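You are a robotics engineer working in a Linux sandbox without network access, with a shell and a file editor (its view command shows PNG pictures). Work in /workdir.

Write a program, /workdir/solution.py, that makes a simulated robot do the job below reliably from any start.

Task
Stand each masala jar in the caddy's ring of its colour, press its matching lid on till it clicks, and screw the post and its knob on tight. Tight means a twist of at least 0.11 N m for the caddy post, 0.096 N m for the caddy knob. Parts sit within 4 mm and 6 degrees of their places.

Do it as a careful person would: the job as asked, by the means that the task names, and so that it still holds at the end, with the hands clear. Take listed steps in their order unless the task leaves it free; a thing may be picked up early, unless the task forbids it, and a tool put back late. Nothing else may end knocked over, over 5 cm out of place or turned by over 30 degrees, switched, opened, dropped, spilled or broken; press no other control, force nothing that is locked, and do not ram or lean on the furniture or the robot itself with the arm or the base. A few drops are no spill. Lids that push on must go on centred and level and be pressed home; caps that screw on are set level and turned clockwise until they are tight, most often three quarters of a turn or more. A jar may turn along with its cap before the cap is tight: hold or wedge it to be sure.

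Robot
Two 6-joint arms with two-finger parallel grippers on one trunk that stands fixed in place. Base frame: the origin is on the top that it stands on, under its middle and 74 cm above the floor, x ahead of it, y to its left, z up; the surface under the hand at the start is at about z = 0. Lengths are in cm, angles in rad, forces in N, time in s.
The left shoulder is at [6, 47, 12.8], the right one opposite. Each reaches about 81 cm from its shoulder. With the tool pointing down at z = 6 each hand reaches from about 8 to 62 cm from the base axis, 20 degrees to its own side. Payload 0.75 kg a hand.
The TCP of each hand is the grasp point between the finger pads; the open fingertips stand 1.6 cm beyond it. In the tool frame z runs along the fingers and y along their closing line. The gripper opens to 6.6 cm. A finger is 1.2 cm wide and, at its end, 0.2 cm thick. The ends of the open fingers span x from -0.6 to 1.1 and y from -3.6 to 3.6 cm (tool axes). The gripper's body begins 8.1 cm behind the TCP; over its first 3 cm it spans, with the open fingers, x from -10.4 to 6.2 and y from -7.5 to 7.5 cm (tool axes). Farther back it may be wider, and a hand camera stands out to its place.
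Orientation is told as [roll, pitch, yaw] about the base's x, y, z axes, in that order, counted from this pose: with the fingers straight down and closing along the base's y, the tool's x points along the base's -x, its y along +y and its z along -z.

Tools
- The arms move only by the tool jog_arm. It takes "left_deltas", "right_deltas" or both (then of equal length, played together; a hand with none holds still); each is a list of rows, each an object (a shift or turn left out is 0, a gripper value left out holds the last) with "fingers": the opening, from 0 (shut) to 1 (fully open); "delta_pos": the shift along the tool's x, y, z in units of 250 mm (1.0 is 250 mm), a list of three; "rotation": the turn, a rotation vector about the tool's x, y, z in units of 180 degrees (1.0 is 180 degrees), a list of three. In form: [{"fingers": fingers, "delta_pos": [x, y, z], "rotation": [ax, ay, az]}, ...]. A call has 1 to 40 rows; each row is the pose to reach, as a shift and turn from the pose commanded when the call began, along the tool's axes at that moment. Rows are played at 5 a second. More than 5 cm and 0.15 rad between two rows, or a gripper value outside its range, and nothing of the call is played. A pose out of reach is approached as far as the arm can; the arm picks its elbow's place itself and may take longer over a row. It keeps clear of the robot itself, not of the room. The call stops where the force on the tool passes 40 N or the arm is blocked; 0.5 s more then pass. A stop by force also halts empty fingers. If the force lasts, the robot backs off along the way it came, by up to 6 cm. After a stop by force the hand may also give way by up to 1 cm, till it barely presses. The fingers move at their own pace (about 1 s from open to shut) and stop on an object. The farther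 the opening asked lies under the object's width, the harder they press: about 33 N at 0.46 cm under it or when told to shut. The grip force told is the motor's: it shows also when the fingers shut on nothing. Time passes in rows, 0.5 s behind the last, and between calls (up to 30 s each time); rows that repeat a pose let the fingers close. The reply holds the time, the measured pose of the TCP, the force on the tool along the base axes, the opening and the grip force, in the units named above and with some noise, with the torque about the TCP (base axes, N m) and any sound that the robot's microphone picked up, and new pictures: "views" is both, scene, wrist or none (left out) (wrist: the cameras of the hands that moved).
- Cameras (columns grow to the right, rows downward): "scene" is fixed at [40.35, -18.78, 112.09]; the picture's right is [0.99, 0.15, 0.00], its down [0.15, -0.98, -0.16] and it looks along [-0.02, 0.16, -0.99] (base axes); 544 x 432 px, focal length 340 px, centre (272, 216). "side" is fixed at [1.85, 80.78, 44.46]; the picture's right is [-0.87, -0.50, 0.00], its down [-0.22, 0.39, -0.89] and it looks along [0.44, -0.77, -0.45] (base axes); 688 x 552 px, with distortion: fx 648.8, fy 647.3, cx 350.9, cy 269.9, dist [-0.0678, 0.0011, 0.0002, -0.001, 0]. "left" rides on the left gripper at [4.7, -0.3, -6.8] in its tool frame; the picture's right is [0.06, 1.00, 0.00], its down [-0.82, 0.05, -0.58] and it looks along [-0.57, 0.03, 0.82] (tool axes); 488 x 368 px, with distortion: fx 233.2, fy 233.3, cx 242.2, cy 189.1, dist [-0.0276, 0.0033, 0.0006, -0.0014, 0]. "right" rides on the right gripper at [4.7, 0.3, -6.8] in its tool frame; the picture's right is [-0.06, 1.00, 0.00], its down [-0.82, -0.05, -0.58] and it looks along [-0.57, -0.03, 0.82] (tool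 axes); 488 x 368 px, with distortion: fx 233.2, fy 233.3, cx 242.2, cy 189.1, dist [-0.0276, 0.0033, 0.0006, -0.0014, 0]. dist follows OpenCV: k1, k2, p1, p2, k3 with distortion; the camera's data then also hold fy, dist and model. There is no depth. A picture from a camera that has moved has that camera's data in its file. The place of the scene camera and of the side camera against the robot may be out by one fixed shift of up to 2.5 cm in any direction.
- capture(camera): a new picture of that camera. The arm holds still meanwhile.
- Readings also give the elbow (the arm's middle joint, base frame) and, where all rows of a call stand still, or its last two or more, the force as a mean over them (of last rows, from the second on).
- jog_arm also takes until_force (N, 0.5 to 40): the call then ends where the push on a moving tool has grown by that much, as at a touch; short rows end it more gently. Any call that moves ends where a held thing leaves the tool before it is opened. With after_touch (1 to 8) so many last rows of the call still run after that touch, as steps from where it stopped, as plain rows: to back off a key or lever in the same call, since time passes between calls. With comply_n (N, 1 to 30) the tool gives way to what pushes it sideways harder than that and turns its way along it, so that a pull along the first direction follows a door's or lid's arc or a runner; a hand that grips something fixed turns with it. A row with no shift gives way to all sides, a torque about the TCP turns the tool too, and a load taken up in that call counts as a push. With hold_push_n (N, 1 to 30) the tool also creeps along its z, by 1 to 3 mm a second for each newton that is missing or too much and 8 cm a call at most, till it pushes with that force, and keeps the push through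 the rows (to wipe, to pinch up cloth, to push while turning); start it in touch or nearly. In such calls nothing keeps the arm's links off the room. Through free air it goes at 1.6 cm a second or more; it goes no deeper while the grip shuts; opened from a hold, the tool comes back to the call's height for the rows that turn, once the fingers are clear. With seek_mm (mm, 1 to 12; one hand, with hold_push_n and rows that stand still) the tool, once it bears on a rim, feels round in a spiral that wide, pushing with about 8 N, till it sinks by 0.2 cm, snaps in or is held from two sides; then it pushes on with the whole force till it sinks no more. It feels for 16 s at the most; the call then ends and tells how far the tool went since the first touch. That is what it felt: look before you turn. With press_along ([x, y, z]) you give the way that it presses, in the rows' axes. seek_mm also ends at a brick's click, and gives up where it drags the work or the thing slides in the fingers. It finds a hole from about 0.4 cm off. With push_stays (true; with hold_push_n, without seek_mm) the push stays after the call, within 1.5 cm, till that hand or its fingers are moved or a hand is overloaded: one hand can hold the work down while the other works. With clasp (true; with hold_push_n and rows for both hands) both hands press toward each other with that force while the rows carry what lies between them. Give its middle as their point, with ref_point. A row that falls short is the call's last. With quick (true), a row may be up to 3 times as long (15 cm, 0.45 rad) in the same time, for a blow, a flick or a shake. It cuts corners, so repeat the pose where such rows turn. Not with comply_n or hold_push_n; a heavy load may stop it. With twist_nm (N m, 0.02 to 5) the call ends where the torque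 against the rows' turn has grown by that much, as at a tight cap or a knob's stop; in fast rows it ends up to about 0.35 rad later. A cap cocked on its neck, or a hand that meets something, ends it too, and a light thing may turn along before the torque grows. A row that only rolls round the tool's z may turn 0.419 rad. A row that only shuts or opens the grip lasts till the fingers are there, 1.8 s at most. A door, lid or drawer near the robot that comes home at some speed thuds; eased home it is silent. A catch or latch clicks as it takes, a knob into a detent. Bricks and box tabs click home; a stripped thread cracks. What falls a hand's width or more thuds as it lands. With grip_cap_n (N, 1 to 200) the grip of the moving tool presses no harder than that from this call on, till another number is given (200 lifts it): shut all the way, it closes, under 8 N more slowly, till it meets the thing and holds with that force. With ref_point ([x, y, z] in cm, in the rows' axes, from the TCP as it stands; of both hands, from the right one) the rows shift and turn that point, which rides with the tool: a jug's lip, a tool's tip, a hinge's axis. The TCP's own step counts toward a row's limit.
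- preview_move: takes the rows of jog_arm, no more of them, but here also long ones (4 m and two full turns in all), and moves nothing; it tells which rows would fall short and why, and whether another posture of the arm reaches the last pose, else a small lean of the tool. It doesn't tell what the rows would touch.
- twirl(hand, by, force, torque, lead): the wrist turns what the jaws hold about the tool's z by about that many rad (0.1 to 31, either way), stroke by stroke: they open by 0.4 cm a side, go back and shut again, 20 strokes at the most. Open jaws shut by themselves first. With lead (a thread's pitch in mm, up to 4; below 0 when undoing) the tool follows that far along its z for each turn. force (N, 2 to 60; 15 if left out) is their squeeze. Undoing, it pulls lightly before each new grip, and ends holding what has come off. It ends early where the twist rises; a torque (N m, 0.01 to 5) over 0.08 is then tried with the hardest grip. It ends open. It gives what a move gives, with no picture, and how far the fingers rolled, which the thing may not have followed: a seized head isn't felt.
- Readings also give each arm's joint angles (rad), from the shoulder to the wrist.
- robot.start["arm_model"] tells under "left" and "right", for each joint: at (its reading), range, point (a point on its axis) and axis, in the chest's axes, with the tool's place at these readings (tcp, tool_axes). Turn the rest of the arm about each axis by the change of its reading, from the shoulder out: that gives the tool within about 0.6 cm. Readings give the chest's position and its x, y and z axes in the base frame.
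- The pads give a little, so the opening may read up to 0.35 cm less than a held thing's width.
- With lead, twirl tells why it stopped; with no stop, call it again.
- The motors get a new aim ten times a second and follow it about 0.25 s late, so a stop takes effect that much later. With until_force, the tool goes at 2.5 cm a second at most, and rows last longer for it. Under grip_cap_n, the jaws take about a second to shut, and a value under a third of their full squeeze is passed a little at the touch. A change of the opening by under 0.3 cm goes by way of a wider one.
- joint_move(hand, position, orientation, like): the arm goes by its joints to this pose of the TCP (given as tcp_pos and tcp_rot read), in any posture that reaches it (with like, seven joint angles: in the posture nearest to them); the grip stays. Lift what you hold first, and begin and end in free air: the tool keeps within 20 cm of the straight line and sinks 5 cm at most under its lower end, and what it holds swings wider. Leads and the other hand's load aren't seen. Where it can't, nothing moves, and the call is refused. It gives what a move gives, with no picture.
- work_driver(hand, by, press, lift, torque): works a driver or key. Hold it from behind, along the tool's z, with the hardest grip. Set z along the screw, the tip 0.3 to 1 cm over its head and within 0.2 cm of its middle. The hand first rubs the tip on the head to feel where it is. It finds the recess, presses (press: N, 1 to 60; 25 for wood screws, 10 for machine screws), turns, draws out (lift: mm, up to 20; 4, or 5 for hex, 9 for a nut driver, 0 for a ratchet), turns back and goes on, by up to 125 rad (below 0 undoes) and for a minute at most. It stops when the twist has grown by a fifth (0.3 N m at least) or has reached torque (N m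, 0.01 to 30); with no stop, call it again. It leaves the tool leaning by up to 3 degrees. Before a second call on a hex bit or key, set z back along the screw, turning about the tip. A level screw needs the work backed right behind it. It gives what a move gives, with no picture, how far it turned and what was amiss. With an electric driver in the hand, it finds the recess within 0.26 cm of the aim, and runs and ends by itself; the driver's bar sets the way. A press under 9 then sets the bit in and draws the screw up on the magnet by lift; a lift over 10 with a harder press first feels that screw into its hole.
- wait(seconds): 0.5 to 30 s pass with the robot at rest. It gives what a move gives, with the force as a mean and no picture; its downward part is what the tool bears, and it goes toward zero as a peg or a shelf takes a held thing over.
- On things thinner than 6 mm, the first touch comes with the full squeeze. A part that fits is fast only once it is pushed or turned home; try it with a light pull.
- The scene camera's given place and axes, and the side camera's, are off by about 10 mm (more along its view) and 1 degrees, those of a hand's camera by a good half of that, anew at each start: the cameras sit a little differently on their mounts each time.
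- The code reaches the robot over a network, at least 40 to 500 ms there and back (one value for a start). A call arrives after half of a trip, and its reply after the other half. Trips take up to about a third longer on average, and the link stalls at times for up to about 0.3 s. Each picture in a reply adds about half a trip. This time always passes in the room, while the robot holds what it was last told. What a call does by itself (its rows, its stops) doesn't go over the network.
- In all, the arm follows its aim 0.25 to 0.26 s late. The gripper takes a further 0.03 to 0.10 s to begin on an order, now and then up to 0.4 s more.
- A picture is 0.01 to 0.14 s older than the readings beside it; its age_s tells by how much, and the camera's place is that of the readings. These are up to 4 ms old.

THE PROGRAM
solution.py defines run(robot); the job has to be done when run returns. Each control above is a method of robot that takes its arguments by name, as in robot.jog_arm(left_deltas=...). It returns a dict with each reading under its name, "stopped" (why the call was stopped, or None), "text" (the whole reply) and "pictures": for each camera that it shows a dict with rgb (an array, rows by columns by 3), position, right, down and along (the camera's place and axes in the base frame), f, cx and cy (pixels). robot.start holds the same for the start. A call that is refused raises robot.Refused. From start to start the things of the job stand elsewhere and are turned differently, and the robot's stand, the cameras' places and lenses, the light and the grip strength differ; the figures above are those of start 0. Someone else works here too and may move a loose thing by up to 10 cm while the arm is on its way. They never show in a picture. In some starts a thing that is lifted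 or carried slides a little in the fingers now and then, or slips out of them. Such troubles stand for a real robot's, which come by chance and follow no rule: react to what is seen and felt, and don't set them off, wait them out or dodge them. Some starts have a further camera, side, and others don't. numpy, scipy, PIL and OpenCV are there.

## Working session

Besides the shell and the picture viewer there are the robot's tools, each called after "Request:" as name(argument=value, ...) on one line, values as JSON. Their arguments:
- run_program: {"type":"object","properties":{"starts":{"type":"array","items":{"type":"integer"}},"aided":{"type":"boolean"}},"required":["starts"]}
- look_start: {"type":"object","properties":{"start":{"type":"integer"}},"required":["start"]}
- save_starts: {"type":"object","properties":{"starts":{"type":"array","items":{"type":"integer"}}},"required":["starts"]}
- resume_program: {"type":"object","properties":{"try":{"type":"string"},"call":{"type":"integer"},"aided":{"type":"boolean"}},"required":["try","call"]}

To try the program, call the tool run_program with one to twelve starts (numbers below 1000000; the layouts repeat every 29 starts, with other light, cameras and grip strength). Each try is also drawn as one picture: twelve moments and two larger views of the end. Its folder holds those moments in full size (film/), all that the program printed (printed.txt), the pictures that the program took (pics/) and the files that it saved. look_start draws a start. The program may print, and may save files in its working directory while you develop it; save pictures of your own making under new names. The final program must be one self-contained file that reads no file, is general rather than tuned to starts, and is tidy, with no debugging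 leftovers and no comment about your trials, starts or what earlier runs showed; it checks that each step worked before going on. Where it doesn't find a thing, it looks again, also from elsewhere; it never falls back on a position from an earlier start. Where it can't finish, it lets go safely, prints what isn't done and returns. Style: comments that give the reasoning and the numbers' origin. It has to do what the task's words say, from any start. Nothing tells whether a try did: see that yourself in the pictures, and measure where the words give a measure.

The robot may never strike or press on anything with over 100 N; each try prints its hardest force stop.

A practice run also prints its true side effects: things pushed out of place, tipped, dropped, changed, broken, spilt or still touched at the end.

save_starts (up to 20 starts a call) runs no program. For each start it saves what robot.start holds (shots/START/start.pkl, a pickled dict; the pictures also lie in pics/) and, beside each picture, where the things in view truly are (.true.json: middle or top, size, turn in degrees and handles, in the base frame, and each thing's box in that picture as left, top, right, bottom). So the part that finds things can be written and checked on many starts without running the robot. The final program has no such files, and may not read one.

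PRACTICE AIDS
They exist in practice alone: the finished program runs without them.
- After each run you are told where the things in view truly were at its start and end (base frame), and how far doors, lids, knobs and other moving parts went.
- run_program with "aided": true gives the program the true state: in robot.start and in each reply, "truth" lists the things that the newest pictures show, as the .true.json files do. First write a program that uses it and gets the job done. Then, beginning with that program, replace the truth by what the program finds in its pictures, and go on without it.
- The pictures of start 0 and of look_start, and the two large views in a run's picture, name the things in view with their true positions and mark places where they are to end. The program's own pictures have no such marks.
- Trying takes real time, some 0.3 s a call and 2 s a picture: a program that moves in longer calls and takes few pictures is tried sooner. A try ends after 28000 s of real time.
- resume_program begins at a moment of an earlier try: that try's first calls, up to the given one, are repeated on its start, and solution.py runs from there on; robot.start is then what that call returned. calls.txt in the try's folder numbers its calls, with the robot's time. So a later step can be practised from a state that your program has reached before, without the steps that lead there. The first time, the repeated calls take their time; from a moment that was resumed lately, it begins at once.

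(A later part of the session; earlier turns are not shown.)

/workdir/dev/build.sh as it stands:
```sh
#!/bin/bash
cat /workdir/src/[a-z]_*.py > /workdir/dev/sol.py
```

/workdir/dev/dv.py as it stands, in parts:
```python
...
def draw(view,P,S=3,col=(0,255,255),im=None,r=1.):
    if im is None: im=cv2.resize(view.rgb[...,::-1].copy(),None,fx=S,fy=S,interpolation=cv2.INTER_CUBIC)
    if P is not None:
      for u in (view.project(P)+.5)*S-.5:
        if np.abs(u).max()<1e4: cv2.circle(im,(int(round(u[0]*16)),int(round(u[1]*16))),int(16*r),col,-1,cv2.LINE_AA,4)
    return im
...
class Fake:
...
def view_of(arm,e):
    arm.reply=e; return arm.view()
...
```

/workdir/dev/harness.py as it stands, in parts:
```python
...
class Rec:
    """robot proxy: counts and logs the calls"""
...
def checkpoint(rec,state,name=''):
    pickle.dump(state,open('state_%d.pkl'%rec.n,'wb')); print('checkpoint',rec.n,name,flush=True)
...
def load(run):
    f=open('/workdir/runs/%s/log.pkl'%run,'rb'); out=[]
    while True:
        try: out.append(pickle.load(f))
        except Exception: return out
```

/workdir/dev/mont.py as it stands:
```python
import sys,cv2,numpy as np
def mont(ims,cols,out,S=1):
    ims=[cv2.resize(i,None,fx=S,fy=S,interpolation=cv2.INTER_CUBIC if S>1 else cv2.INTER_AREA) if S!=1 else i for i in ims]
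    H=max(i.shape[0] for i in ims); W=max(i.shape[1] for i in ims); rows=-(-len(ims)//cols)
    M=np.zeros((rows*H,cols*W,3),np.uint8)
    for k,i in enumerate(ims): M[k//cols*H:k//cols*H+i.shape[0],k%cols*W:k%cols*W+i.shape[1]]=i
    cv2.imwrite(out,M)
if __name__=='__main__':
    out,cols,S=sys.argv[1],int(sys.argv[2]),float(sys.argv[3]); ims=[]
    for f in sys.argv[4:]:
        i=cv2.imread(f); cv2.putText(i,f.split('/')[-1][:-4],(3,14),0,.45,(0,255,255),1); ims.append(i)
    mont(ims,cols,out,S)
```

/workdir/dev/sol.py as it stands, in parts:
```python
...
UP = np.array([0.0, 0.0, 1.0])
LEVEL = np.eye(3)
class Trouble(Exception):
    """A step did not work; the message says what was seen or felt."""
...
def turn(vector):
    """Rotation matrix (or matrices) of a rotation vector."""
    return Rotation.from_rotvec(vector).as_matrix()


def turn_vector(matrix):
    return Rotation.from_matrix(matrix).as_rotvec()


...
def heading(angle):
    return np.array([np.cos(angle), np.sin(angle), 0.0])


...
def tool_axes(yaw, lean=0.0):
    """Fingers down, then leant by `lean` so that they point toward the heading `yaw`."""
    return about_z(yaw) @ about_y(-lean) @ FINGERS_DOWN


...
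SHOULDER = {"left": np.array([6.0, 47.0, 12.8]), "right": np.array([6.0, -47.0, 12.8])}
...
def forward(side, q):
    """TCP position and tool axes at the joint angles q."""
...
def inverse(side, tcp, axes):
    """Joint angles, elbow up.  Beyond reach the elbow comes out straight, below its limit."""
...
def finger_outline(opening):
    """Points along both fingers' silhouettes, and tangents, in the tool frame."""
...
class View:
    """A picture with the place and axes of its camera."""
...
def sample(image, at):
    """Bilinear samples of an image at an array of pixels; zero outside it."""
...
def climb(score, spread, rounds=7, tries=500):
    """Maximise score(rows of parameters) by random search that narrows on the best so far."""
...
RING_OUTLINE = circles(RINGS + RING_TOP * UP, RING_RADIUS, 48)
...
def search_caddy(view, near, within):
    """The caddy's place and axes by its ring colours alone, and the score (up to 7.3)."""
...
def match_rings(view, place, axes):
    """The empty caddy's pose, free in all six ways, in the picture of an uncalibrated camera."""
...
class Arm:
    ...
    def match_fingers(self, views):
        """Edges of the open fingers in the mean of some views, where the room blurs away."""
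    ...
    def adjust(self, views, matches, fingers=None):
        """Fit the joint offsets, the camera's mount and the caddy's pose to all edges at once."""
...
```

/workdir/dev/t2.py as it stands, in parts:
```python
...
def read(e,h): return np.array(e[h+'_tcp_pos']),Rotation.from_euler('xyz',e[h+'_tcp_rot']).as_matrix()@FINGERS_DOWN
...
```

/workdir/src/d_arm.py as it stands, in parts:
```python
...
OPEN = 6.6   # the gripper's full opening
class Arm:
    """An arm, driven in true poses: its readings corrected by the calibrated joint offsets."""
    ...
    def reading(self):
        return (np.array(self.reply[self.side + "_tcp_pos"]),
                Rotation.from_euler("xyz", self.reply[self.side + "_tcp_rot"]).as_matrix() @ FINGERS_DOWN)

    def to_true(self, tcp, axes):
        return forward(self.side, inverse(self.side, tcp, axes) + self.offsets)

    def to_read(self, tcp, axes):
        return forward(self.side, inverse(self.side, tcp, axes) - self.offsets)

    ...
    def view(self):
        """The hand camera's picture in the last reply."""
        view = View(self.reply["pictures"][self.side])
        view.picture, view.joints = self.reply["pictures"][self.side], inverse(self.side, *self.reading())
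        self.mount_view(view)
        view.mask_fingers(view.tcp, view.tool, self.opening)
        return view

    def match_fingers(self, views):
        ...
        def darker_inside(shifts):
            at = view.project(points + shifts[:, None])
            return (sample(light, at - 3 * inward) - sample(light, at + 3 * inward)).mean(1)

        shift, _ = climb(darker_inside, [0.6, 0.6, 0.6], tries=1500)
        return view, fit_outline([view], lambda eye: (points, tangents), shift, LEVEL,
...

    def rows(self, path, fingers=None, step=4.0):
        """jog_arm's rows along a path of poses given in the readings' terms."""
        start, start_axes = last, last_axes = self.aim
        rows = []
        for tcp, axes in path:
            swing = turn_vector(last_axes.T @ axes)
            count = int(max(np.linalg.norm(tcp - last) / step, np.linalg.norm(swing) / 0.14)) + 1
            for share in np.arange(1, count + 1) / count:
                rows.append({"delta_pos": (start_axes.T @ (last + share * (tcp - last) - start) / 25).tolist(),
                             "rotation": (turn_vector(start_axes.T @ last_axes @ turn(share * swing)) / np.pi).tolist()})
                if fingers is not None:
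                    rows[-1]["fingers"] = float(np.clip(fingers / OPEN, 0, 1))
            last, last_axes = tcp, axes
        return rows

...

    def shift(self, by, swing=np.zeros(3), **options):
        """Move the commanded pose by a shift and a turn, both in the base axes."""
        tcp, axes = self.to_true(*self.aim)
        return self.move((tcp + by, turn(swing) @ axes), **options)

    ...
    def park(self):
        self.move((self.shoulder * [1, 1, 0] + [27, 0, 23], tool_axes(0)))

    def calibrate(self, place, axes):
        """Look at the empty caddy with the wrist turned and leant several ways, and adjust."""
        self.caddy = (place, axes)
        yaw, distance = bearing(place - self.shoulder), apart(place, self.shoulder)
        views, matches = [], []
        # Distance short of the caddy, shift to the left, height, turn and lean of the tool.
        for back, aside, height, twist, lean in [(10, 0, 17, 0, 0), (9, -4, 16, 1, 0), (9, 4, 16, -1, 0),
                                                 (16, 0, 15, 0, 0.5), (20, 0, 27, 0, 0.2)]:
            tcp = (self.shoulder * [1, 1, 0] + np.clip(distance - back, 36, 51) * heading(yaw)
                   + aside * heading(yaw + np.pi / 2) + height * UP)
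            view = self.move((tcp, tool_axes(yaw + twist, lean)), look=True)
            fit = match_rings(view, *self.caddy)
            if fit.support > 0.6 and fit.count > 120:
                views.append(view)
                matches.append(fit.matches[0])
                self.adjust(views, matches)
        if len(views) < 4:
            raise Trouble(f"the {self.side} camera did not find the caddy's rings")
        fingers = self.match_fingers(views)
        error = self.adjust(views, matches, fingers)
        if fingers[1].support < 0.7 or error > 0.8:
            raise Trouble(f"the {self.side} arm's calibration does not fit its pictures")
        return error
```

View /workdir/tmp/m.jpg

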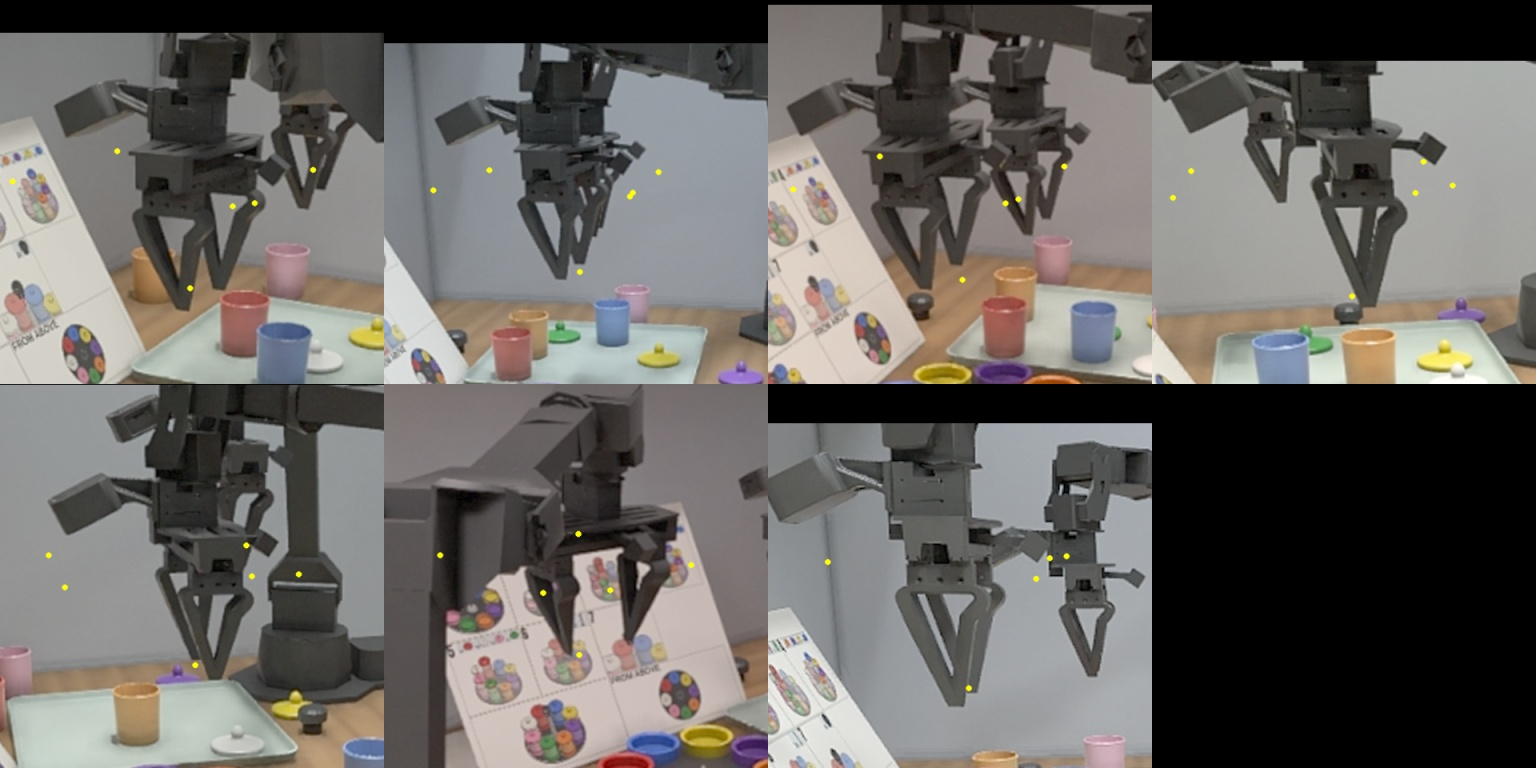

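```bash
cd /workdir; python3 - <<'EOF'
s=open('src/d_arm.py').read()
a=s.index('    def rows(self'); b=s.index('    def shift(self')
s=s[:a]+'''    def steps(self, path, step):
        """One pose for each row along a path, within the rows' limits of shift and turn."""
        last, last_axes = self.aim
        poses = []
        for tcp, axes in path:
            way, swing = np.linalg.norm(tcp - last), turn_vector(last_axes.T @ axes)
            only_rolls = way < 1e-4 and np.hypot(swing[0], swing[1]) < 1e-5
            count = int(max(way / step, np.linalg.norm(swing) / (0.4 if only_rolls else 0.148))) + 1
            poses += [(last + share * (tcp - last), last_axes @ turn(share * swing))
                      for share in np.arange(1, count + 1) / count]
            last, last_axes = tcp, axes
        return poses

    def move(self, *path, fingers=None, step=4.9, rest=0, look=False, **options):
        """Go through true poses, then stand still for `rest` rows; the view there if `look`.

        A stop that the caller has not asked for is trouble.
        """
        poses = self.steps([self.to_read(*pose) for pose in path] or [self.aim], step)
        poses += poses[-1:] * max(rest, 2 * look)   # a picture needs the arm at rest
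        grip = {} if fingers is None else {"fingers": float(np.clip(fingers / OPEN, 0, 1))}
        for first in range(0, len(poses), 40):
            (start, start_axes), batch = self.aim, poses[first:first + 40]
            rows = [{"delta_pos": (start_axes.T @ (tcp - start) / 25).tolist(),
                     "rotation": (turn_vector(start_axes.T @ axes) / np.pi).tolist(), **grip}
                    for tcp, axes in batch]
            if look and first + 40 >= len(poses):
                options["views"] = "wrist"
            self.reply = self.robot.jog_arm(**{self.side + "_deltas": rows}, **options)
            self.aim = self.reading() if self.reply["stopped"] else batch[-1]
            if self.reply["stopped"] and "twist_nm" not in options:
                raise Trouble(f"the {self.side} arm stopped: {self.reply['stopped']}")
        return self.view() if look else None

    def arc(self, first, last):
        """Poses from one to another by the joints' straight way, the height changing evenly."""
        joints = np.linspace(inverse(self.side, *first), inverse(self.side, *last), 21)
        poses = [forward(self.side, q) for q in joints]
        rows = np.cumsum([0] + [max(np.linalg.norm(b[0] - a[0]) / 4.4,
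                                    np.linalg.norm(turn_vector(a[1].T @ b[1])) / 0.135, 1e-6)
                                for a, b in zip(poses, poses[1:])])
        path = []
        for share in np.interp(np.linspace(0, rows[-1], int(rows[-1]) + 2), rows, np.linspace(0, 1, 21))[1:]:
            tcp, axes = forward(self.side, joints[0] + share * (joints[-1] - joints[0]))
            tcp[2] = min(tcp[2], first[0][2] + share * (last[0][2] - first[0][2]))
            path.append((tcp, axes))
        return path

    def swing(self, tcp, axes, **options):
        """Go to a pose along an arc; for moves above everything on the table."""
        return self.move(*self.arc(self.to_true(*self.aim), (tcp, axes)), **options)

'''+s[b:]
s=s.replace("self.move((self.shoulder * [1, 1, 0] + [27, 0, 23], tool_axes(0)))","self.swing(self.shoulder * [1, 1, 0] + [30, 0, 23], tool_axes(0))")
s=s.replace("""[(10, 0, 17, 0, 0), (9, -4, 16, 1, 0), (9, 4, 16, -1, 0),
                                                 (16, 0, 15, 0, 0.5), (20, 0, 27, 0, 0.2)]""","""[(9, -4, 17.5, 1, 0), (10, 0, 18, 0, 0), (9, 4, 17.5, -1, 0),
                                                 (16, 0, 17, 0, 0.5), (20, 0, 27, 0, 0.2)]""")
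s=s.replace("view = self.move((tcp, tool_axes(yaw + twist, lean)), look=True)","view = self.swing(tcp, tool_axes(yaw + twist, lean), look=True)")
open('src/d_arm.py','w').write(s)
EOF
dev/build.sh; cat > solution.py <<'EOF'
import sys; sys.path.insert(0,'/workdir/dev')
from exp import *
SURVEY=[(1.2,38,30,-1.2,-.4),(.2,43,30,-1.6,-.4),(.2,28,30,-2,-.4),(.2,47,26,0,0),(0,38,30,1.2,-.4),(-.2,28,30,2,-.4),(.8,33,30,1.6,-.4)]
def run(robot):
    rec=Rec(robot); arms={s:Arm(rec,s) for s in SHOULDER}
    sc,p,A=max((search_caddy(View(robot.start['pictures'][k]),np.array([36,-3,0]),18) for k in ('left','right','scene')),key=lambda r:r[0])
    print(sc,p)
    arms['right'].park()
    for s,a in arms.items():
        rec.tag='cal'; print(s,a.calibrate(p,A),a.caddy[0],np.degrees(a.offsets)); p,A=a.caddy
        rec.tag='survey'; m=-1 if s=='left' else 1
        for b,r,z,tw,lean in SURVEY:
            a.swing(a.shoulder*[1,1,0]+r*heading(m*b)+z*UP,tool_axes(m*(b+tw),lean),look=True)
        rec.tag=''; a.park()
    checkpoint(rec,arms)
EOF
```

```text
(no output)
```

Request:
run_program(starts=[1,5,8,13,19,22], aided=true)

```text
start 1: the program ran to its end; ended at 82 s after 27 calls; force stops 0; side effects: none; picture: runs/015_start1/film.png
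truly, at the start (base frame, cm): spice caddy middle [33.2, -2.3, 1.5], turned -90.0 degrees; masala jar middle [30.8, -23.8, 3.6], turned -78.0 degrees; masala jar middle [42.9, 19.6, 3.6], turned -104.0 degrees; masala jar middle [38.1, 49.3, 3.2], turned 30.0 degrees; masala jar middle [53.4, -31.1, 3.2], turned 50.0 degrees; masala jar middle [41.5, 32.1, 3.6], turned 176.0 degrees; masala jar middle [33.5, -37.1, 3.6], turned 85.0 degrees; masala jar middle [24.4, 22.1, 3.6], turned -51.0 degrees; masala jar middle [41.9, -22.5, 3.6], turned -170.0 degrees; masala jar lid middle [13.1, 32.4, 1.5], turned -167.0 degrees; masala jar lid middle [22.3, -32.0, 1.9], turned -90.0 degrees; masala jar lid middle [8.1, -32.9, 1.5], turned 124.0 degrees; masala jar lid middle [31.5, 36.0, 1.9], turned 24.0 degrees; masala jar lid middle [42.4, -31.5, 1.9], turned 62.0 degrees; masala jar lid middle [22.3, 47.5, 1.5], turned 7.0 degrees; masala jar lid middle [22.3, -22.5, 1.9], turned -90.0 degrees
truly, at the end (base frame, cm): spice caddy middle [33.2, -2.3, 1.5], turned -90.0 degrees; masala jar middle [30.8, -23.8, 3.6], turned -78.0 degrees; masala jar middle [42.9, 19.6, 3.6], turned -104.0 degrees; masala jar middle [38.1, 49.3, 3.2], turned 30.0 degrees; masala jar middle [53.4, -31.1, 3.2], turned 50.0 degrees; masala jar middle [41.5, 32.1, 3.6], turned 176.0 degrees; masala jar middle [33.5, -37.1, 3.6], turned 85.0 degrees; masala jar middle [24.4, 22.1, 3.6], turned -51.0 degrees; masala jar middle [41.9, -22.5, 3.6], turned -170.0 degrees; masala jar lid middle [13.1, 32.4, 1.5], turned -167.0 degrees; masala jar lid middle [22.3, -32.0, 1.9], turned -90.0 degrees; masala jar lid middle [8.1, -32.9, 1.5], turned 124.0 degrees; masala jar lid middle [31.5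, 36.0, 1.9], turned 24.0 degrees; masala jar lid middle [42.4, -31.5, 1.9], turned 62.0 degrees; masala jar lid middle [22.3, 47.5, 1.5], turned 7.0 degrees; masala jar lid middle [22.3, -22.5, 1.9], turned -90.0 degrees
2.7586403 [33. -3.  0.]
left 0.4057241973263873 [33.799 -1.771 -0.056] [ 0.    -0.067  0.073  1.584 -0.216 -1.712]
right 0.3086297075710804 [34.045 -1.935  0.004] [-0.001 -0.31   0.109  1.668 -3.411  3.767]
checkpoint 27

start 5: the program crashed; ended at 57 s after 19 calls; force stops 0; side effects: none; picture: runs/015_start5/film.png
truly, at the start (base frame, cm): spice caddy middle [39.6, -1.5, 1.5], turned -90.0 degrees; masala jar middle [41.8, -55.5, 3.2], turned 155.0 degrees; masala jar middle [66.0, 29.4, 3.2], turned -35.0 degrees; masala jar middle [40.6, 35.7, 3.6], turned -81.0 degrees; masala jar middle [27.9, -51.4, 3.2], turned -161.0 degrees; masala jar middle [39.0, 49.0, 3.2], turned -73.0 degrees; masala jar middle [37.1, -41.5, 3.6], turned 110.0 degrees; masala jar middle [37.1, 19.5, 3.6], turned 150.0 degrees; masala jar middle [60.2, -31.7, 3.2], turned 63.0 degrees; masala jar lid middle [27.3, 29.0, 1.9], turned -90.0 degrees; masala jar lid middle [27.3, -32.0, 1.9], turned -90.0 degrees; masala jar lid middle [27.3, -41.5, 1.9], turned -90.0 degrees; masala jar lid middle [47.0, 22.4, 1.9], turned 55.0 degrees; masala jar lid middle [44.3, -24.3, 1.9], turned -80.0 degrees; masala jar lid middle [26.6, 40.3, 1.9], turned 160.0 degrees; masala jar lid middle [18.0, -4.5, 1.5], turned -179.0 degrees
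truly, at the end (base frame, cm): spice caddy middle [39.6, -1.5, 1.5], turned -90.0 degrees; masala jar middle [41.8, -55.5, 3.2], turned 155.0 degrees; masala jar middle [66.0, 29.4, 3.2], turned -35.0 degrees; masala jar middle [40.6, 35.7, 3.6], turned -81.0 degrees; masala jar middle [27.9, -51.4, 3.2], turned -161.0 degrees; masala jar middle [39.0, 49.0, 3.2], turned -73.0 degrees; masala jar middle [37.1, -41.5, 3.6], turned 110.0 degrees; masala jar middle [37.1, 19.5, 3.6], turned 150.0 degrees; masala jar middle [60.2, -31.7, 3.2], turned 63.0 degrees; masala jar lid middle [27.3, 29.0, 1.9], turned -90.0 degrees; masala jar lid middle [27.3, -32.0, 1.9], turned -90.0 degrees; masala jar lid middle [27.3, -41.5, 1.9], turned -90.0 degrees; masala jar lid middle [47.0, 22.4, 1.9], turned 55.0 degrees; masala jar lid middle [44.3, -24.3, 1.9], turned -80.0 degrees; masala jar lid middle [26.6, 40.3, 1.9], turned 160.0 degrees; masala jar lid middle [18.0, -4.5, 1.5], turned -179.0 degrees
5.131146 [40.5 -1.5  0. ]
left 0.3838205679013501 [38.435 -2.289  0.003] [ 0.    -0.089 -0.42  -3.014  1.774 -1.715]
Traceback (most recent call last):
  File "solution.py", line 10, in run
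    rec.tag='cal'; print(s,a.calibrate(p,A),a.caddy[0],np.degrees(a.offsets)); p,A=a.caddy
                           ~~~~~~~~~~~^^^^^
  File "/workdir/dev/sol.py", line 563, in calibrate
    raise Trouble(f"the {self.side} arm's calibration does not fit its pictures")
sol.Trouble: the right arm's calibration does not fit its pictures

start 8: the program ran to its end; ended at 81 s after 27 calls; force stops 0; side effects: none; picture: runs/015_start8/film.png
truly, at the start (base frame, cm): spice caddy middle [37.1, 3.5, 1.5], turned -92.0 degrees; masala jar middle [37.1, -17.5, 3.6], turned -90.0 degrees; masala jar middle [46.9, 24.5, 3.6], turned -50.0 degrees; masala jar middle [13.6, 28.4, 3.2], turned 63.0 degrees; masala jar middle [48.8, -27.3, 3.6], turned 123.0 degrees; masala jar middle [42.7, 54.1, 3.2], turned 113.0 degrees; masala jar middle [56.5, -41.4, 3.2], turned 58.0 degrees; masala jar middle [37.3, 43.3, 3.6], turned 172.0 degrees; masala jar middle [46.9, -17.5, 3.6], turned -170.0 degrees; masala jar lid middle [27.2, 29.4, 1.9], turned -31.0 degrees; masala jar lid middle [7.2, -29.2, 1.5], turned 118.0 degrees; masala jar lid middle [27.3, -36.5, 1.9], turned -90.0 degrees; masala jar lid middle [32.4, 52.5, 1.5], turned 7.0 degrees; masala jar lid middle [37.0, -36.3, 1.9], turned -134.0 degrees; masala jar lid middle [27.3, 43.5, 1.9], turned -90.0 degrees; masala jar lid middle [27.9, -20.4, 1.9], turned 1.0 degrees
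truly, at the end (base frame, cm): spice caddy middle [37.1, 3.5, 1.5], turned -92.0 degrees; masala jar middle [37.1, -17.5, 3.6], turned -90.0 degrees; masala jar middle [46.9, 24.5, 3.6], turned -50.0 degrees; masala jar middle [13.6, 28.4, 3.2], turned 63.0 degrees; masala jar middle [48.8, -27.3, 3.6], turned 123.0 degrees; masala jar middle [42.7, 54.1, 3.2], turned 113.0 degrees; masala jar middle [56.5, -41.4, 3.2], turned 58.0 degrees; masala jar middle [37.3, 43.3, 3.6], turned 172.0 degrees; masala jar middle [46.9, -17.5, 3.6], turned -170.0 degrees; masala jar lid middle [27.2, 29.4, 1.9], turned -31.0 degrees; masala jar lid middle [7.2, -29.2, 1.5], turned 118.0 degrees; masala jar lid middle [27.3, -36.5, 1.9], turned -90.0 degrees; masala jar lid middle [32.4, 52.5, 1.5], turned 7.0 degrees; masala jar lid middle [37.0, -36.3, 1.9], turned -134.0 degrees; masala jar lid middle [27.3, 43.5, 1.9], turned -90.0 degrees; masala jar lid middle [27.9, -20.4, 1.9], turned 1.0 degrees
4.0004706 [36.   4.5  0. ]
left 0.40959843788908123 [36.547  3.036 -0.04 ] [ 0.001 -0.317  0.463 -1.914 -0.49   2.707]
right 0.2754434956698362 [38.279  2.739 -0.026] [-0.     0.521 -0.076 -2.938 -1.118 -0.252]
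checkpoint 27

start 13: the program ran to its end; ended at 79 s after 27 calls; force stops 0; side effects: none; picture: runs/015_start13/film.png
truly, at the start (base frame, cm): spice caddy middle [34.6, -1.5, 1.5], turned -90.0 degrees; masala jar middle [13.2, -3.2, 3.2], turned 114.0 degrees; masala jar middle [42.5, 23.2, 3.6], turned 1.0 degrees; masala jar middle [43.5, 36.5, 3.6], turned -87.0 degrees; masala jar middle [33.2, -28.7, 3.6], turned 140.0 degrees; masala jar middle [54.0, 43.1, 3.2], turned 44.0 degrees; masala jar middle [46.9, -53.4, 3.2], turned -133.0 degrees; masala jar middle [31.0, 26.9, 3.6], turned 63.0 degrees; masala jar middle [51.2, -39.3, 3.2], turned 8.0 degrees; masala jar lid middle [22.3, 29.0, 1.9], turned -90.0 degrees; masala jar lid middle [11.1, -34.8, 1.5], turned 99.0 degrees; masala jar lid middle [23.4, -52.3, 1.5], turned 11.0 degrees; masala jar lid middle [32.1, 38.5, 1.9], turned -90.0 degrees; masala jar lid middle [60.4, -29.7, 1.5], turned 23.0 degrees; masala jar lid middle [10.3, 33.2, 1.5], turned -127.0 degrees; masala jar lid middle [22.3, -22.5, 1.9], turned -90.0 degrees
truly, at the end (base frame, cm): spice caddy middle [34.6, -1.5, 1.5], turned -90.0 degrees; masala jar middle [13.2, -3.2, 3.2], turned 114.0 degrees; masala jar middle [42.5, 23.2, 3.6], turned 1.0 degrees; masala jar middle [43.5, 36.5, 3.6], turned -87.0 degrees; masala jar middle [33.2, -28.7, 3.6], turned 140.0 degrees; masala jar middle [54.0, 43.1, 3.2], turned 44.0 degrees; masala jar middle [46.9, -53.4, 3.2], turned -133.0 degrees; masala jar middle [31.0, 26.9, 3.6], turned 63.0 degrees; masala jar middle [51.2, -39.3, 3.2], turned 8.0 degrees; masala jar lid middle [22.3, 29.0, 1.9], turned -90.0 degrees; masala jar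 lid middle [11.1, -34.8, 1.5], turned 99.0 degrees; masala jar lid middle [23.4, -52.3, 1.5], turned 11.0 degrees; masala jar lid middle [32.1, 38.5, 1.9], turned -90.0 degrees; masala jar lid middle [60.4, -29.7, 1.5], turned 23.0 degrees; masala jar lid middle [10.3, 33.2, 1.5], turned -127.0 degrees; masala jar lid middle [22.3, -22.5, 1.9], turned -90.0 degrees
6.1064825 [33. -3.  0.]
left 0.3441512239832247 [35.077 -1.077 -0.036] [ 0.    -0.137  0.266  1.439 -0.615  0.611]
right 0.3860366852555267 [35.613 -1.758 -0.009] [-0.     0.101  0.193 -1.009 -2.506 -0.365]
checkpoint 27

start 19: the program ran to its end; ended at 87 s after 27 calls; force stops 0; side effects: none; picture: runs/015_start19/film.png
truly, at the start (base frame, cm): spice caddy middle [39.6, -11.5, 1.5], turned -90.0 degrees; masala jar middle [36.7, -32.2, 3.6], turned -90.0 degrees; masala jar middle [43.7, 13.6, 3.6], turned -94.0 degrees; masala jar middle [57.2, 21.6, 3.2], turned 164.0 degrees; masala jar middle [46.7, -44.4, 3.6], turned -107.0 degrees; masala jar middle [56.3, 31.9, 3.2], turned 54.0 degrees; masala jar middle [36.7, -51.2, 3.6], turned 110.0 degrees; masala jar middle [49.7, 41.7, 3.2], turned -127.0 degrees; masala jar middle [46.5, -32.2, 3.6], turned -170.0 degrees; masala jar lid middle [28.4, 25.1, 1.9], turned -69.0 degrees; masala jar lid middle [32.7, -41.8, 1.9], turned -173.0 degrees; masala jar lid middle [26.9, -51.2, 1.9], turned -90.0 degrees; masala jar lid middle [37.1, 28.5, 1.9], turned -90.0 degrees; masala jar lid middle [36.4, -65.2, 1.5], turned 75.0 degrees; masala jar lid middle [15.9, 24.7, 1.5], turned 178.0 degrees; masala jar lid middle [26.9, -32.2, 1.9], turned -90.0 degrees
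truly, at the end (base frame, cm): spice caddy middle [39.6, -11.5, 1.5], turned -90.0 degrees; masala jar middle [36.7, -32.2, 3.6], turned -90.0 degrees; masala jar middle [43.7, 13.6, 3.6], turned -94.0 degrees; masala jar middle [57.2, 21.6, 3.2], turned 164.0 degrees; masala jar middle [46.7, -44.4, 3.6], turned -107.0 degrees; masala jar middle [56.3, 31.9, 3.2], turned 54.0 degrees; masala jar middle [36.7, -51.2, 3.6], turned 110.0 degrees; masala jar middle [49.7, 41.7, 3.2], turned -127.0 degrees; masala jar middle [46.5, -32.2, 3.6], turned -170.0 degrees; masala jar lid middle [28.4, 25.1, 1.9], turned -69.0 degrees; masala jar lid middle [32.7, -41.8, 1.9], turned -173.0 degrees; masala jar lid middle [26.9, -51.2, 1.9], turned -90.0 degrees; masala jar lid middle [37.1, 28.5, 1.9], turned -90.0 degrees; masala jar lid middle [36.4, -65.2, 1.5], turned 75.0 degrees; masala jar lid middle [15.9, 24.7, 1.5], turned 178.0 degrees; masala jar lid middle [26.9, -32.2, 1.9], turned -90.0 degrees
3.2337317 [ 42.  -13.5   0. ]
left 0.2739845881590025 [ 39.162 -11.578  -0.007] [-0.    -0.407  0.508 -0.547  0.12   1.15 ]
right 0.32291592614144365 [ 38.231 -10.436  -0.049] [ 0.001 -0.577  0.482  4.089  1.607 -4.235]
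checkpoint 27

start 22: the program ran to its end; ended at 85 s after 27 calls; force stops 0; side effects: none; picture: runs/015_start22/film.png
truly, at the start (base frame, cm): spice caddy middle [37.9, -6.1, 1.5], turned -89.0 degrees; masala jar middle [38.2, -32.3, 3.6], turned 76.0 degrees; masala jar middle [46.9, 14.5, 3.6], turned -50.0 degrees; masala jar middle [37.1, 24.0, 3.6], turned -10.0 degrees; masala jar middle [14.1, -32.5, 3.2], turned -64.0 degrees; masala jar middle [46.5, 31.4, 3.6], turned -148.0 degrees; masala jar middle [43.0, -39.9, 3.6], turned 86.0 degrees; masala jar middle [15.5, 9.9, 3.2], turned 84.0 degrees; masala jar middle [46.9, -27.5, 3.6], turned -170.0 degrees; masala jar lid middle [27.3, 24.0, 1.9], turned -90.0 degrees; masala jar lid middle [27.3, -37.0, 1.9], turned -90.0 degrees; masala jar lid middle [14.8, -20.7, 1.5], turned 174.0 degrees; masala jar lid middle [36.3, 46.4, 1.5], turned 38.0 degrees; masala jar lid middle [36.0, -55.9, 1.5], turned 94.0 degrees; masala jar lid middle [27.3, 33.5, 1.9], turned -90.0 degrees; masala jar lid middle [27.3, -27.5, 1.9], turned -90.0 degrees
truly, at the end (base frame, cm): spice caddy middle [37.9, -6.1, 1.5], turned -89.0 degrees; masala jar middle [38.2, -32.3, 3.6], turned 76.0 degrees; masala jar middle [46.9, 14.5, 3.6], turned -50.0 degrees; masala jar middle [37.1, 24.0, 3.6], turned -10.0 degrees; masala jar middle [14.1, -32.5, 3.2], turned -64.0 degrees; masala jar middle [46.5, 31.4, 3.6], turned -148.0 degrees; masala jar middle [43.0, -39.9, 3.6], turned 86.0 degrees; masala jar middle [15.5, 9.9, 3.2], turned 84.0 degrees; masala jar middle [46.9, -27.5, 3.6], turned -170.0 degrees; masala jar lid middle [27.3, 24.0, 1.9], turned -90.0 degrees; masala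 jar lid middle [27.3, -37.0, 1.9], turned -90.0 degrees; masala jar lid middle [14.8, -20.7, 1.5], turned 174.0 degrees; masala jar lid middle [36.3, 46.4, 1.5], turned 38.0 degrees; masala jar lid middle [36.0, -55.9, 1.5], turned 94.0 degrees; masala jar lid middle [27.3, 33.5, 1.9], turned -90.0 degrees; masala jar lid middle [27.3, -27.5, 1.9], turned -90.0 degrees
4.4758806 [40.5 -9.   0. ]
left 0.3096905541426995 [39.985 -5.15  -0.047] [-0.     0.253  0.308  4.024 -3.064 -2.725]
right 0.350005206083277 [38.032 -5.394 -0.037] [-0.001 -0.33   0.23   3.017 -2.517 -4.532]
checkpoint 27
```

```bash
cd /workdir; ls runs
```

```text
003_start0
004_start0
004_start1
005_start0
005_start1
006_start0
007_start0
008_start0
009_start0
010_start0
011_start0
012_start0
013_start0
014_start0
015_start1
015_start13
015_start19
015_start22
015_start5
015_start8
```

```bash
cd /workdir; cat > dev/t6.py <<'EOF'
import sys; sys.path.insert(0,'/workdir/dev')
from dv import *
from harness import load
ims=[]
for run in sys.argv[1:]:
  log=load(run)
  for h in ('left','right'):
    arm=Arm(Fake(log[0]),h); t=[t for t in log[0]['truth'] if 'caddy' in t['name']][0]; arm.caddy=(np.array(t['centre'])*[1,1,0],LEVEL)
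    V=[view_of(arm,e) for e in log if e['tag']=='cal' and h in e['pictures']]
    F=[match_rings(v,*arm.caddy) for v in V]; k=[i for i,f in enumerate(F) if f.support>.6]
    fv,ff=arm.match_fingers(V); rms=arm.adjust([V[i] for i in k],[F[i].matches[0] for i in k],(fv,ff))
    print(run,h,[(round(f.support,2),f.count) for f in F],'fingers %.2f'%ff.support,ff.place,'rms %.2f'%rms)
    ims.append(draw(fv,ff.place+finger_outline(6.6)[0]@ff.axes.T,1))
    if run.endswith('t5') and h=='right': mont([draw(v,f.place+RING_OUTLINE[0]@f.axes.T,1) for v,f in zip(V,F)]+ims[-1:],3,'/workdir/tmp/m.jpg')
EOF
python3 dev/t6.py 015_start{1,5,8,13,19,22} | sed 's/np.float64//g;s/np.int64//g'
```

```text
015_start1 left [((0.95), (314)), ((0.93), (304)), ((0.88), (286)), ((0.85), (300)), ((0.79), (299))] fingers 1.00 [ 0.3   0.24 -0.27] rms 0.41
015_start1 right [((0.96), (322)), ((0.98), (323)), ((0.99), (316)), ((0.99), (348)), ((0.99), (377))] fingers 1.00 [-0.66  0.36  0.4 ] rms 0.31
015_start5 left [((0.93), (297)), ((0.94), (304)), ((0.92), (295)), ((0.88), (322)), ((0.83), (303))] fingers 1.00 [-0.3   0.24  0.27] rms 0.38
015_start5 right [((0.98), (307)), ((0.98), (317)), ((0.91), (286)), ((0.97), (344)), ((0.97), (374))] fingers 0.59 [ 0.71  0.59 -0.3 ] rms 0.71
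015_start8 left [((0.92), (275)), ((0.88), (289)), ((0.89), (276)), ((0.77), (266)), ((0.83), (309))] fingers 1.00 [-0.62  0.01  0.35] rms 0.41
015_start8 right [((0.96), (304)), ((0.94), (310)), ((0.98), (291)), ((0.97), (343)), ((0.96), (367))] fingers 1.00 [ 0.55  0.77 -0.83] rms 0.28
015_start13 left [((0.97), (294)), ((0.92), (302)), ((0.98), (323)), ((0.92), (322)), ((0.9), (338))] fingers 1.00 [ 0.16 -0.77 -0.62] rms 0.35
015_start13 right [((0.98), (323)), ((0.93), (314)), ((0.97), (307)), ((0.87), (312)), ((0.83), (317))] fingers 1.00 [ 0.05  0.1  -0.46] rms 0.39
015_start19 left [((0.99), (224)), ((0.97), (343)), ((0.99), (235)), ((0.97), (332)), ((0.97), (353))] fingers 1.00 [-0.39  0.15 -0.14] rms 0.28
015_start19 right [((0.97), (297)), ((0.98), (320)), ((0.98), (312)), ((0.96), (341)), ((0.94), (358))] fingers 1.00 [ 0.16 -0.25  0.27] rms 0.32
015_start22 left [((0.97), (309)), ((0.98), (321)), ((0.97), (297)), ((0.99), (353)), ((0.96), (368))] fingers 1.00 [ 0.57 -0.57 -0.53] rms 0.31
015_start22 right [((0.97), (330)), ((0.96), (313)), ((0.96), (311)), ((0.88), (318)), ((0.91), (334))] fingers 1.00 [-0.76 -0.22  0.21] rms 0.35
```

View /workdir/tmp/m.jpg

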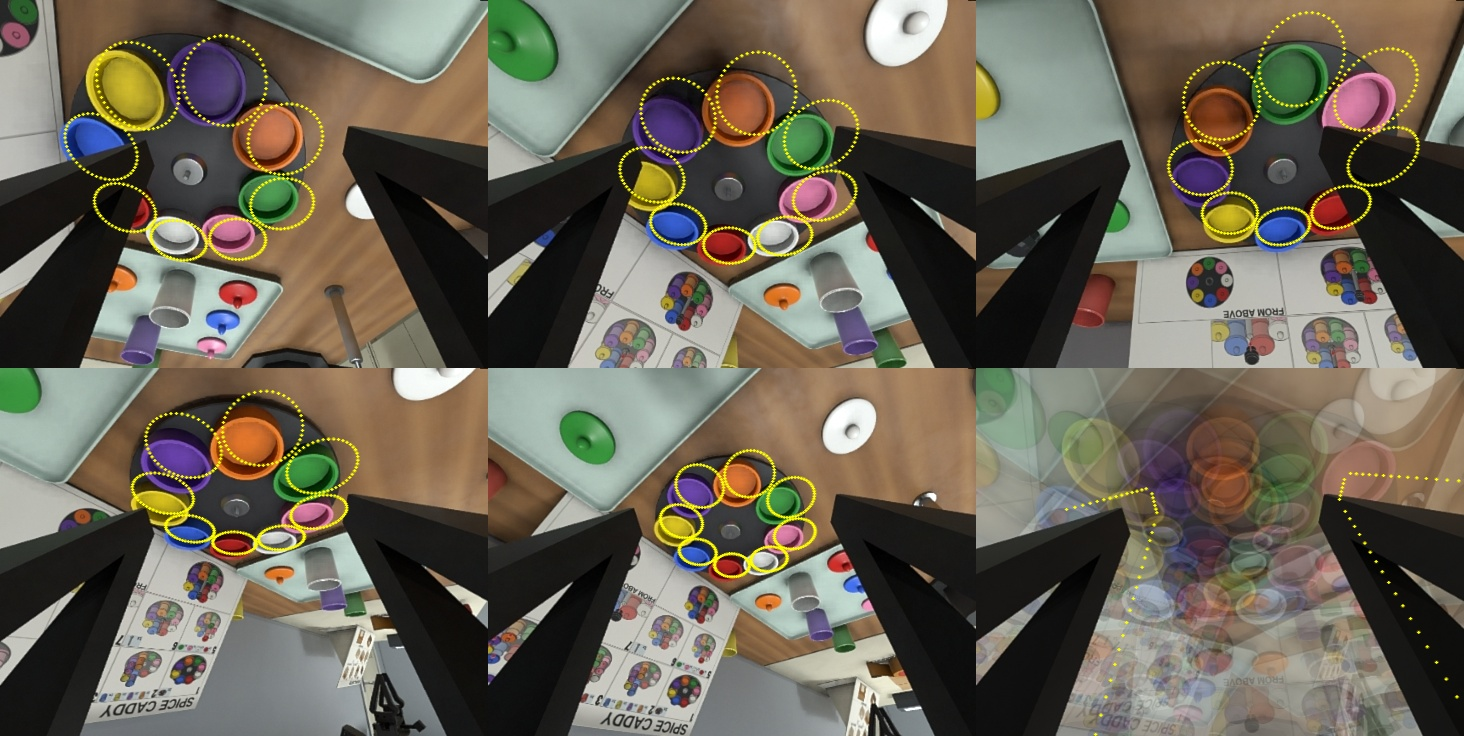

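```bash
cd /workdir; python3 - <<'EOF'
s=open('src/d_arm.py').read()
s=s.replace("""            return (sample(light, at - 3 * inward) - sample(light, at + 3 * inward)).mean(1)

        shift, _ = climb(darker_inside, [0.6, 0.6, 0.6], tries=1500)""","""            return sum((sample(light, at - gap * inward) - sample(light, at + gap * inward)).mean(1)
                       for gap in (2, 5, 10, 18))

        shift, _ = climb(darker_inside, [0.8, 0.8, 0.8], rounds=9, tries=1500)""")
open('src/d_arm.py','w').write(s)
EOF
dev/build.sh; python3 dev/t6.py 015_start{1,5,8,13,19,22} 006_start0 | sed 's/.*fingers/fingers/'; python3 - <<'EOF'
import sys; sys.path.insert(0,'/workdir/dev')
from dv import *
from harness import load
log=load('015_start8')
mont([e['pictures'][h]['rgb'][...,::-1] for e in log if e['tag']=='survey' for h in e['pictures']],4,'/workdir/tmp/m.jpg',.85)
EOF
```

```text
fingers 1.00 [ 0.3   0.24 -0.27] rms 0.41
fingers 1.00 [-0.66  0.36  0.39] rms 0.31
fingers 1.00 [-0.3   0.24  0.27] rms 0.38
fingers 1.00 [ 1.08  0.25 -1.31] rms 0.29
fingers 1.00 [-0.62  0.01  0.35] rms 0.41
fingers 1.00 [ 0.55  0.77 -0.83] rms 0.28
fingers 1.00 [ 0.16 -0.77 -0.62] rms 0.35
fingers 1.00 [ 0.05  0.1  -0.46] rms 0.39
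fingers 1.00 [-0.39  0.15 -0.14] rms 0.28
fingers 1.00 [ 0.16 -0.25  0.27] rms 0.32
fingers 1.00 [ 0.57 -0.57 -0.53] rms 0.31
fingers 1.00 [-0.76 -0.22  0.2 ] rms 0.35
fingers 1.00 [ 0.07 -0.32  0.99] rms 0.40
fingers 1.00 [0.1  0.03 0.  ] rms 0.32
```

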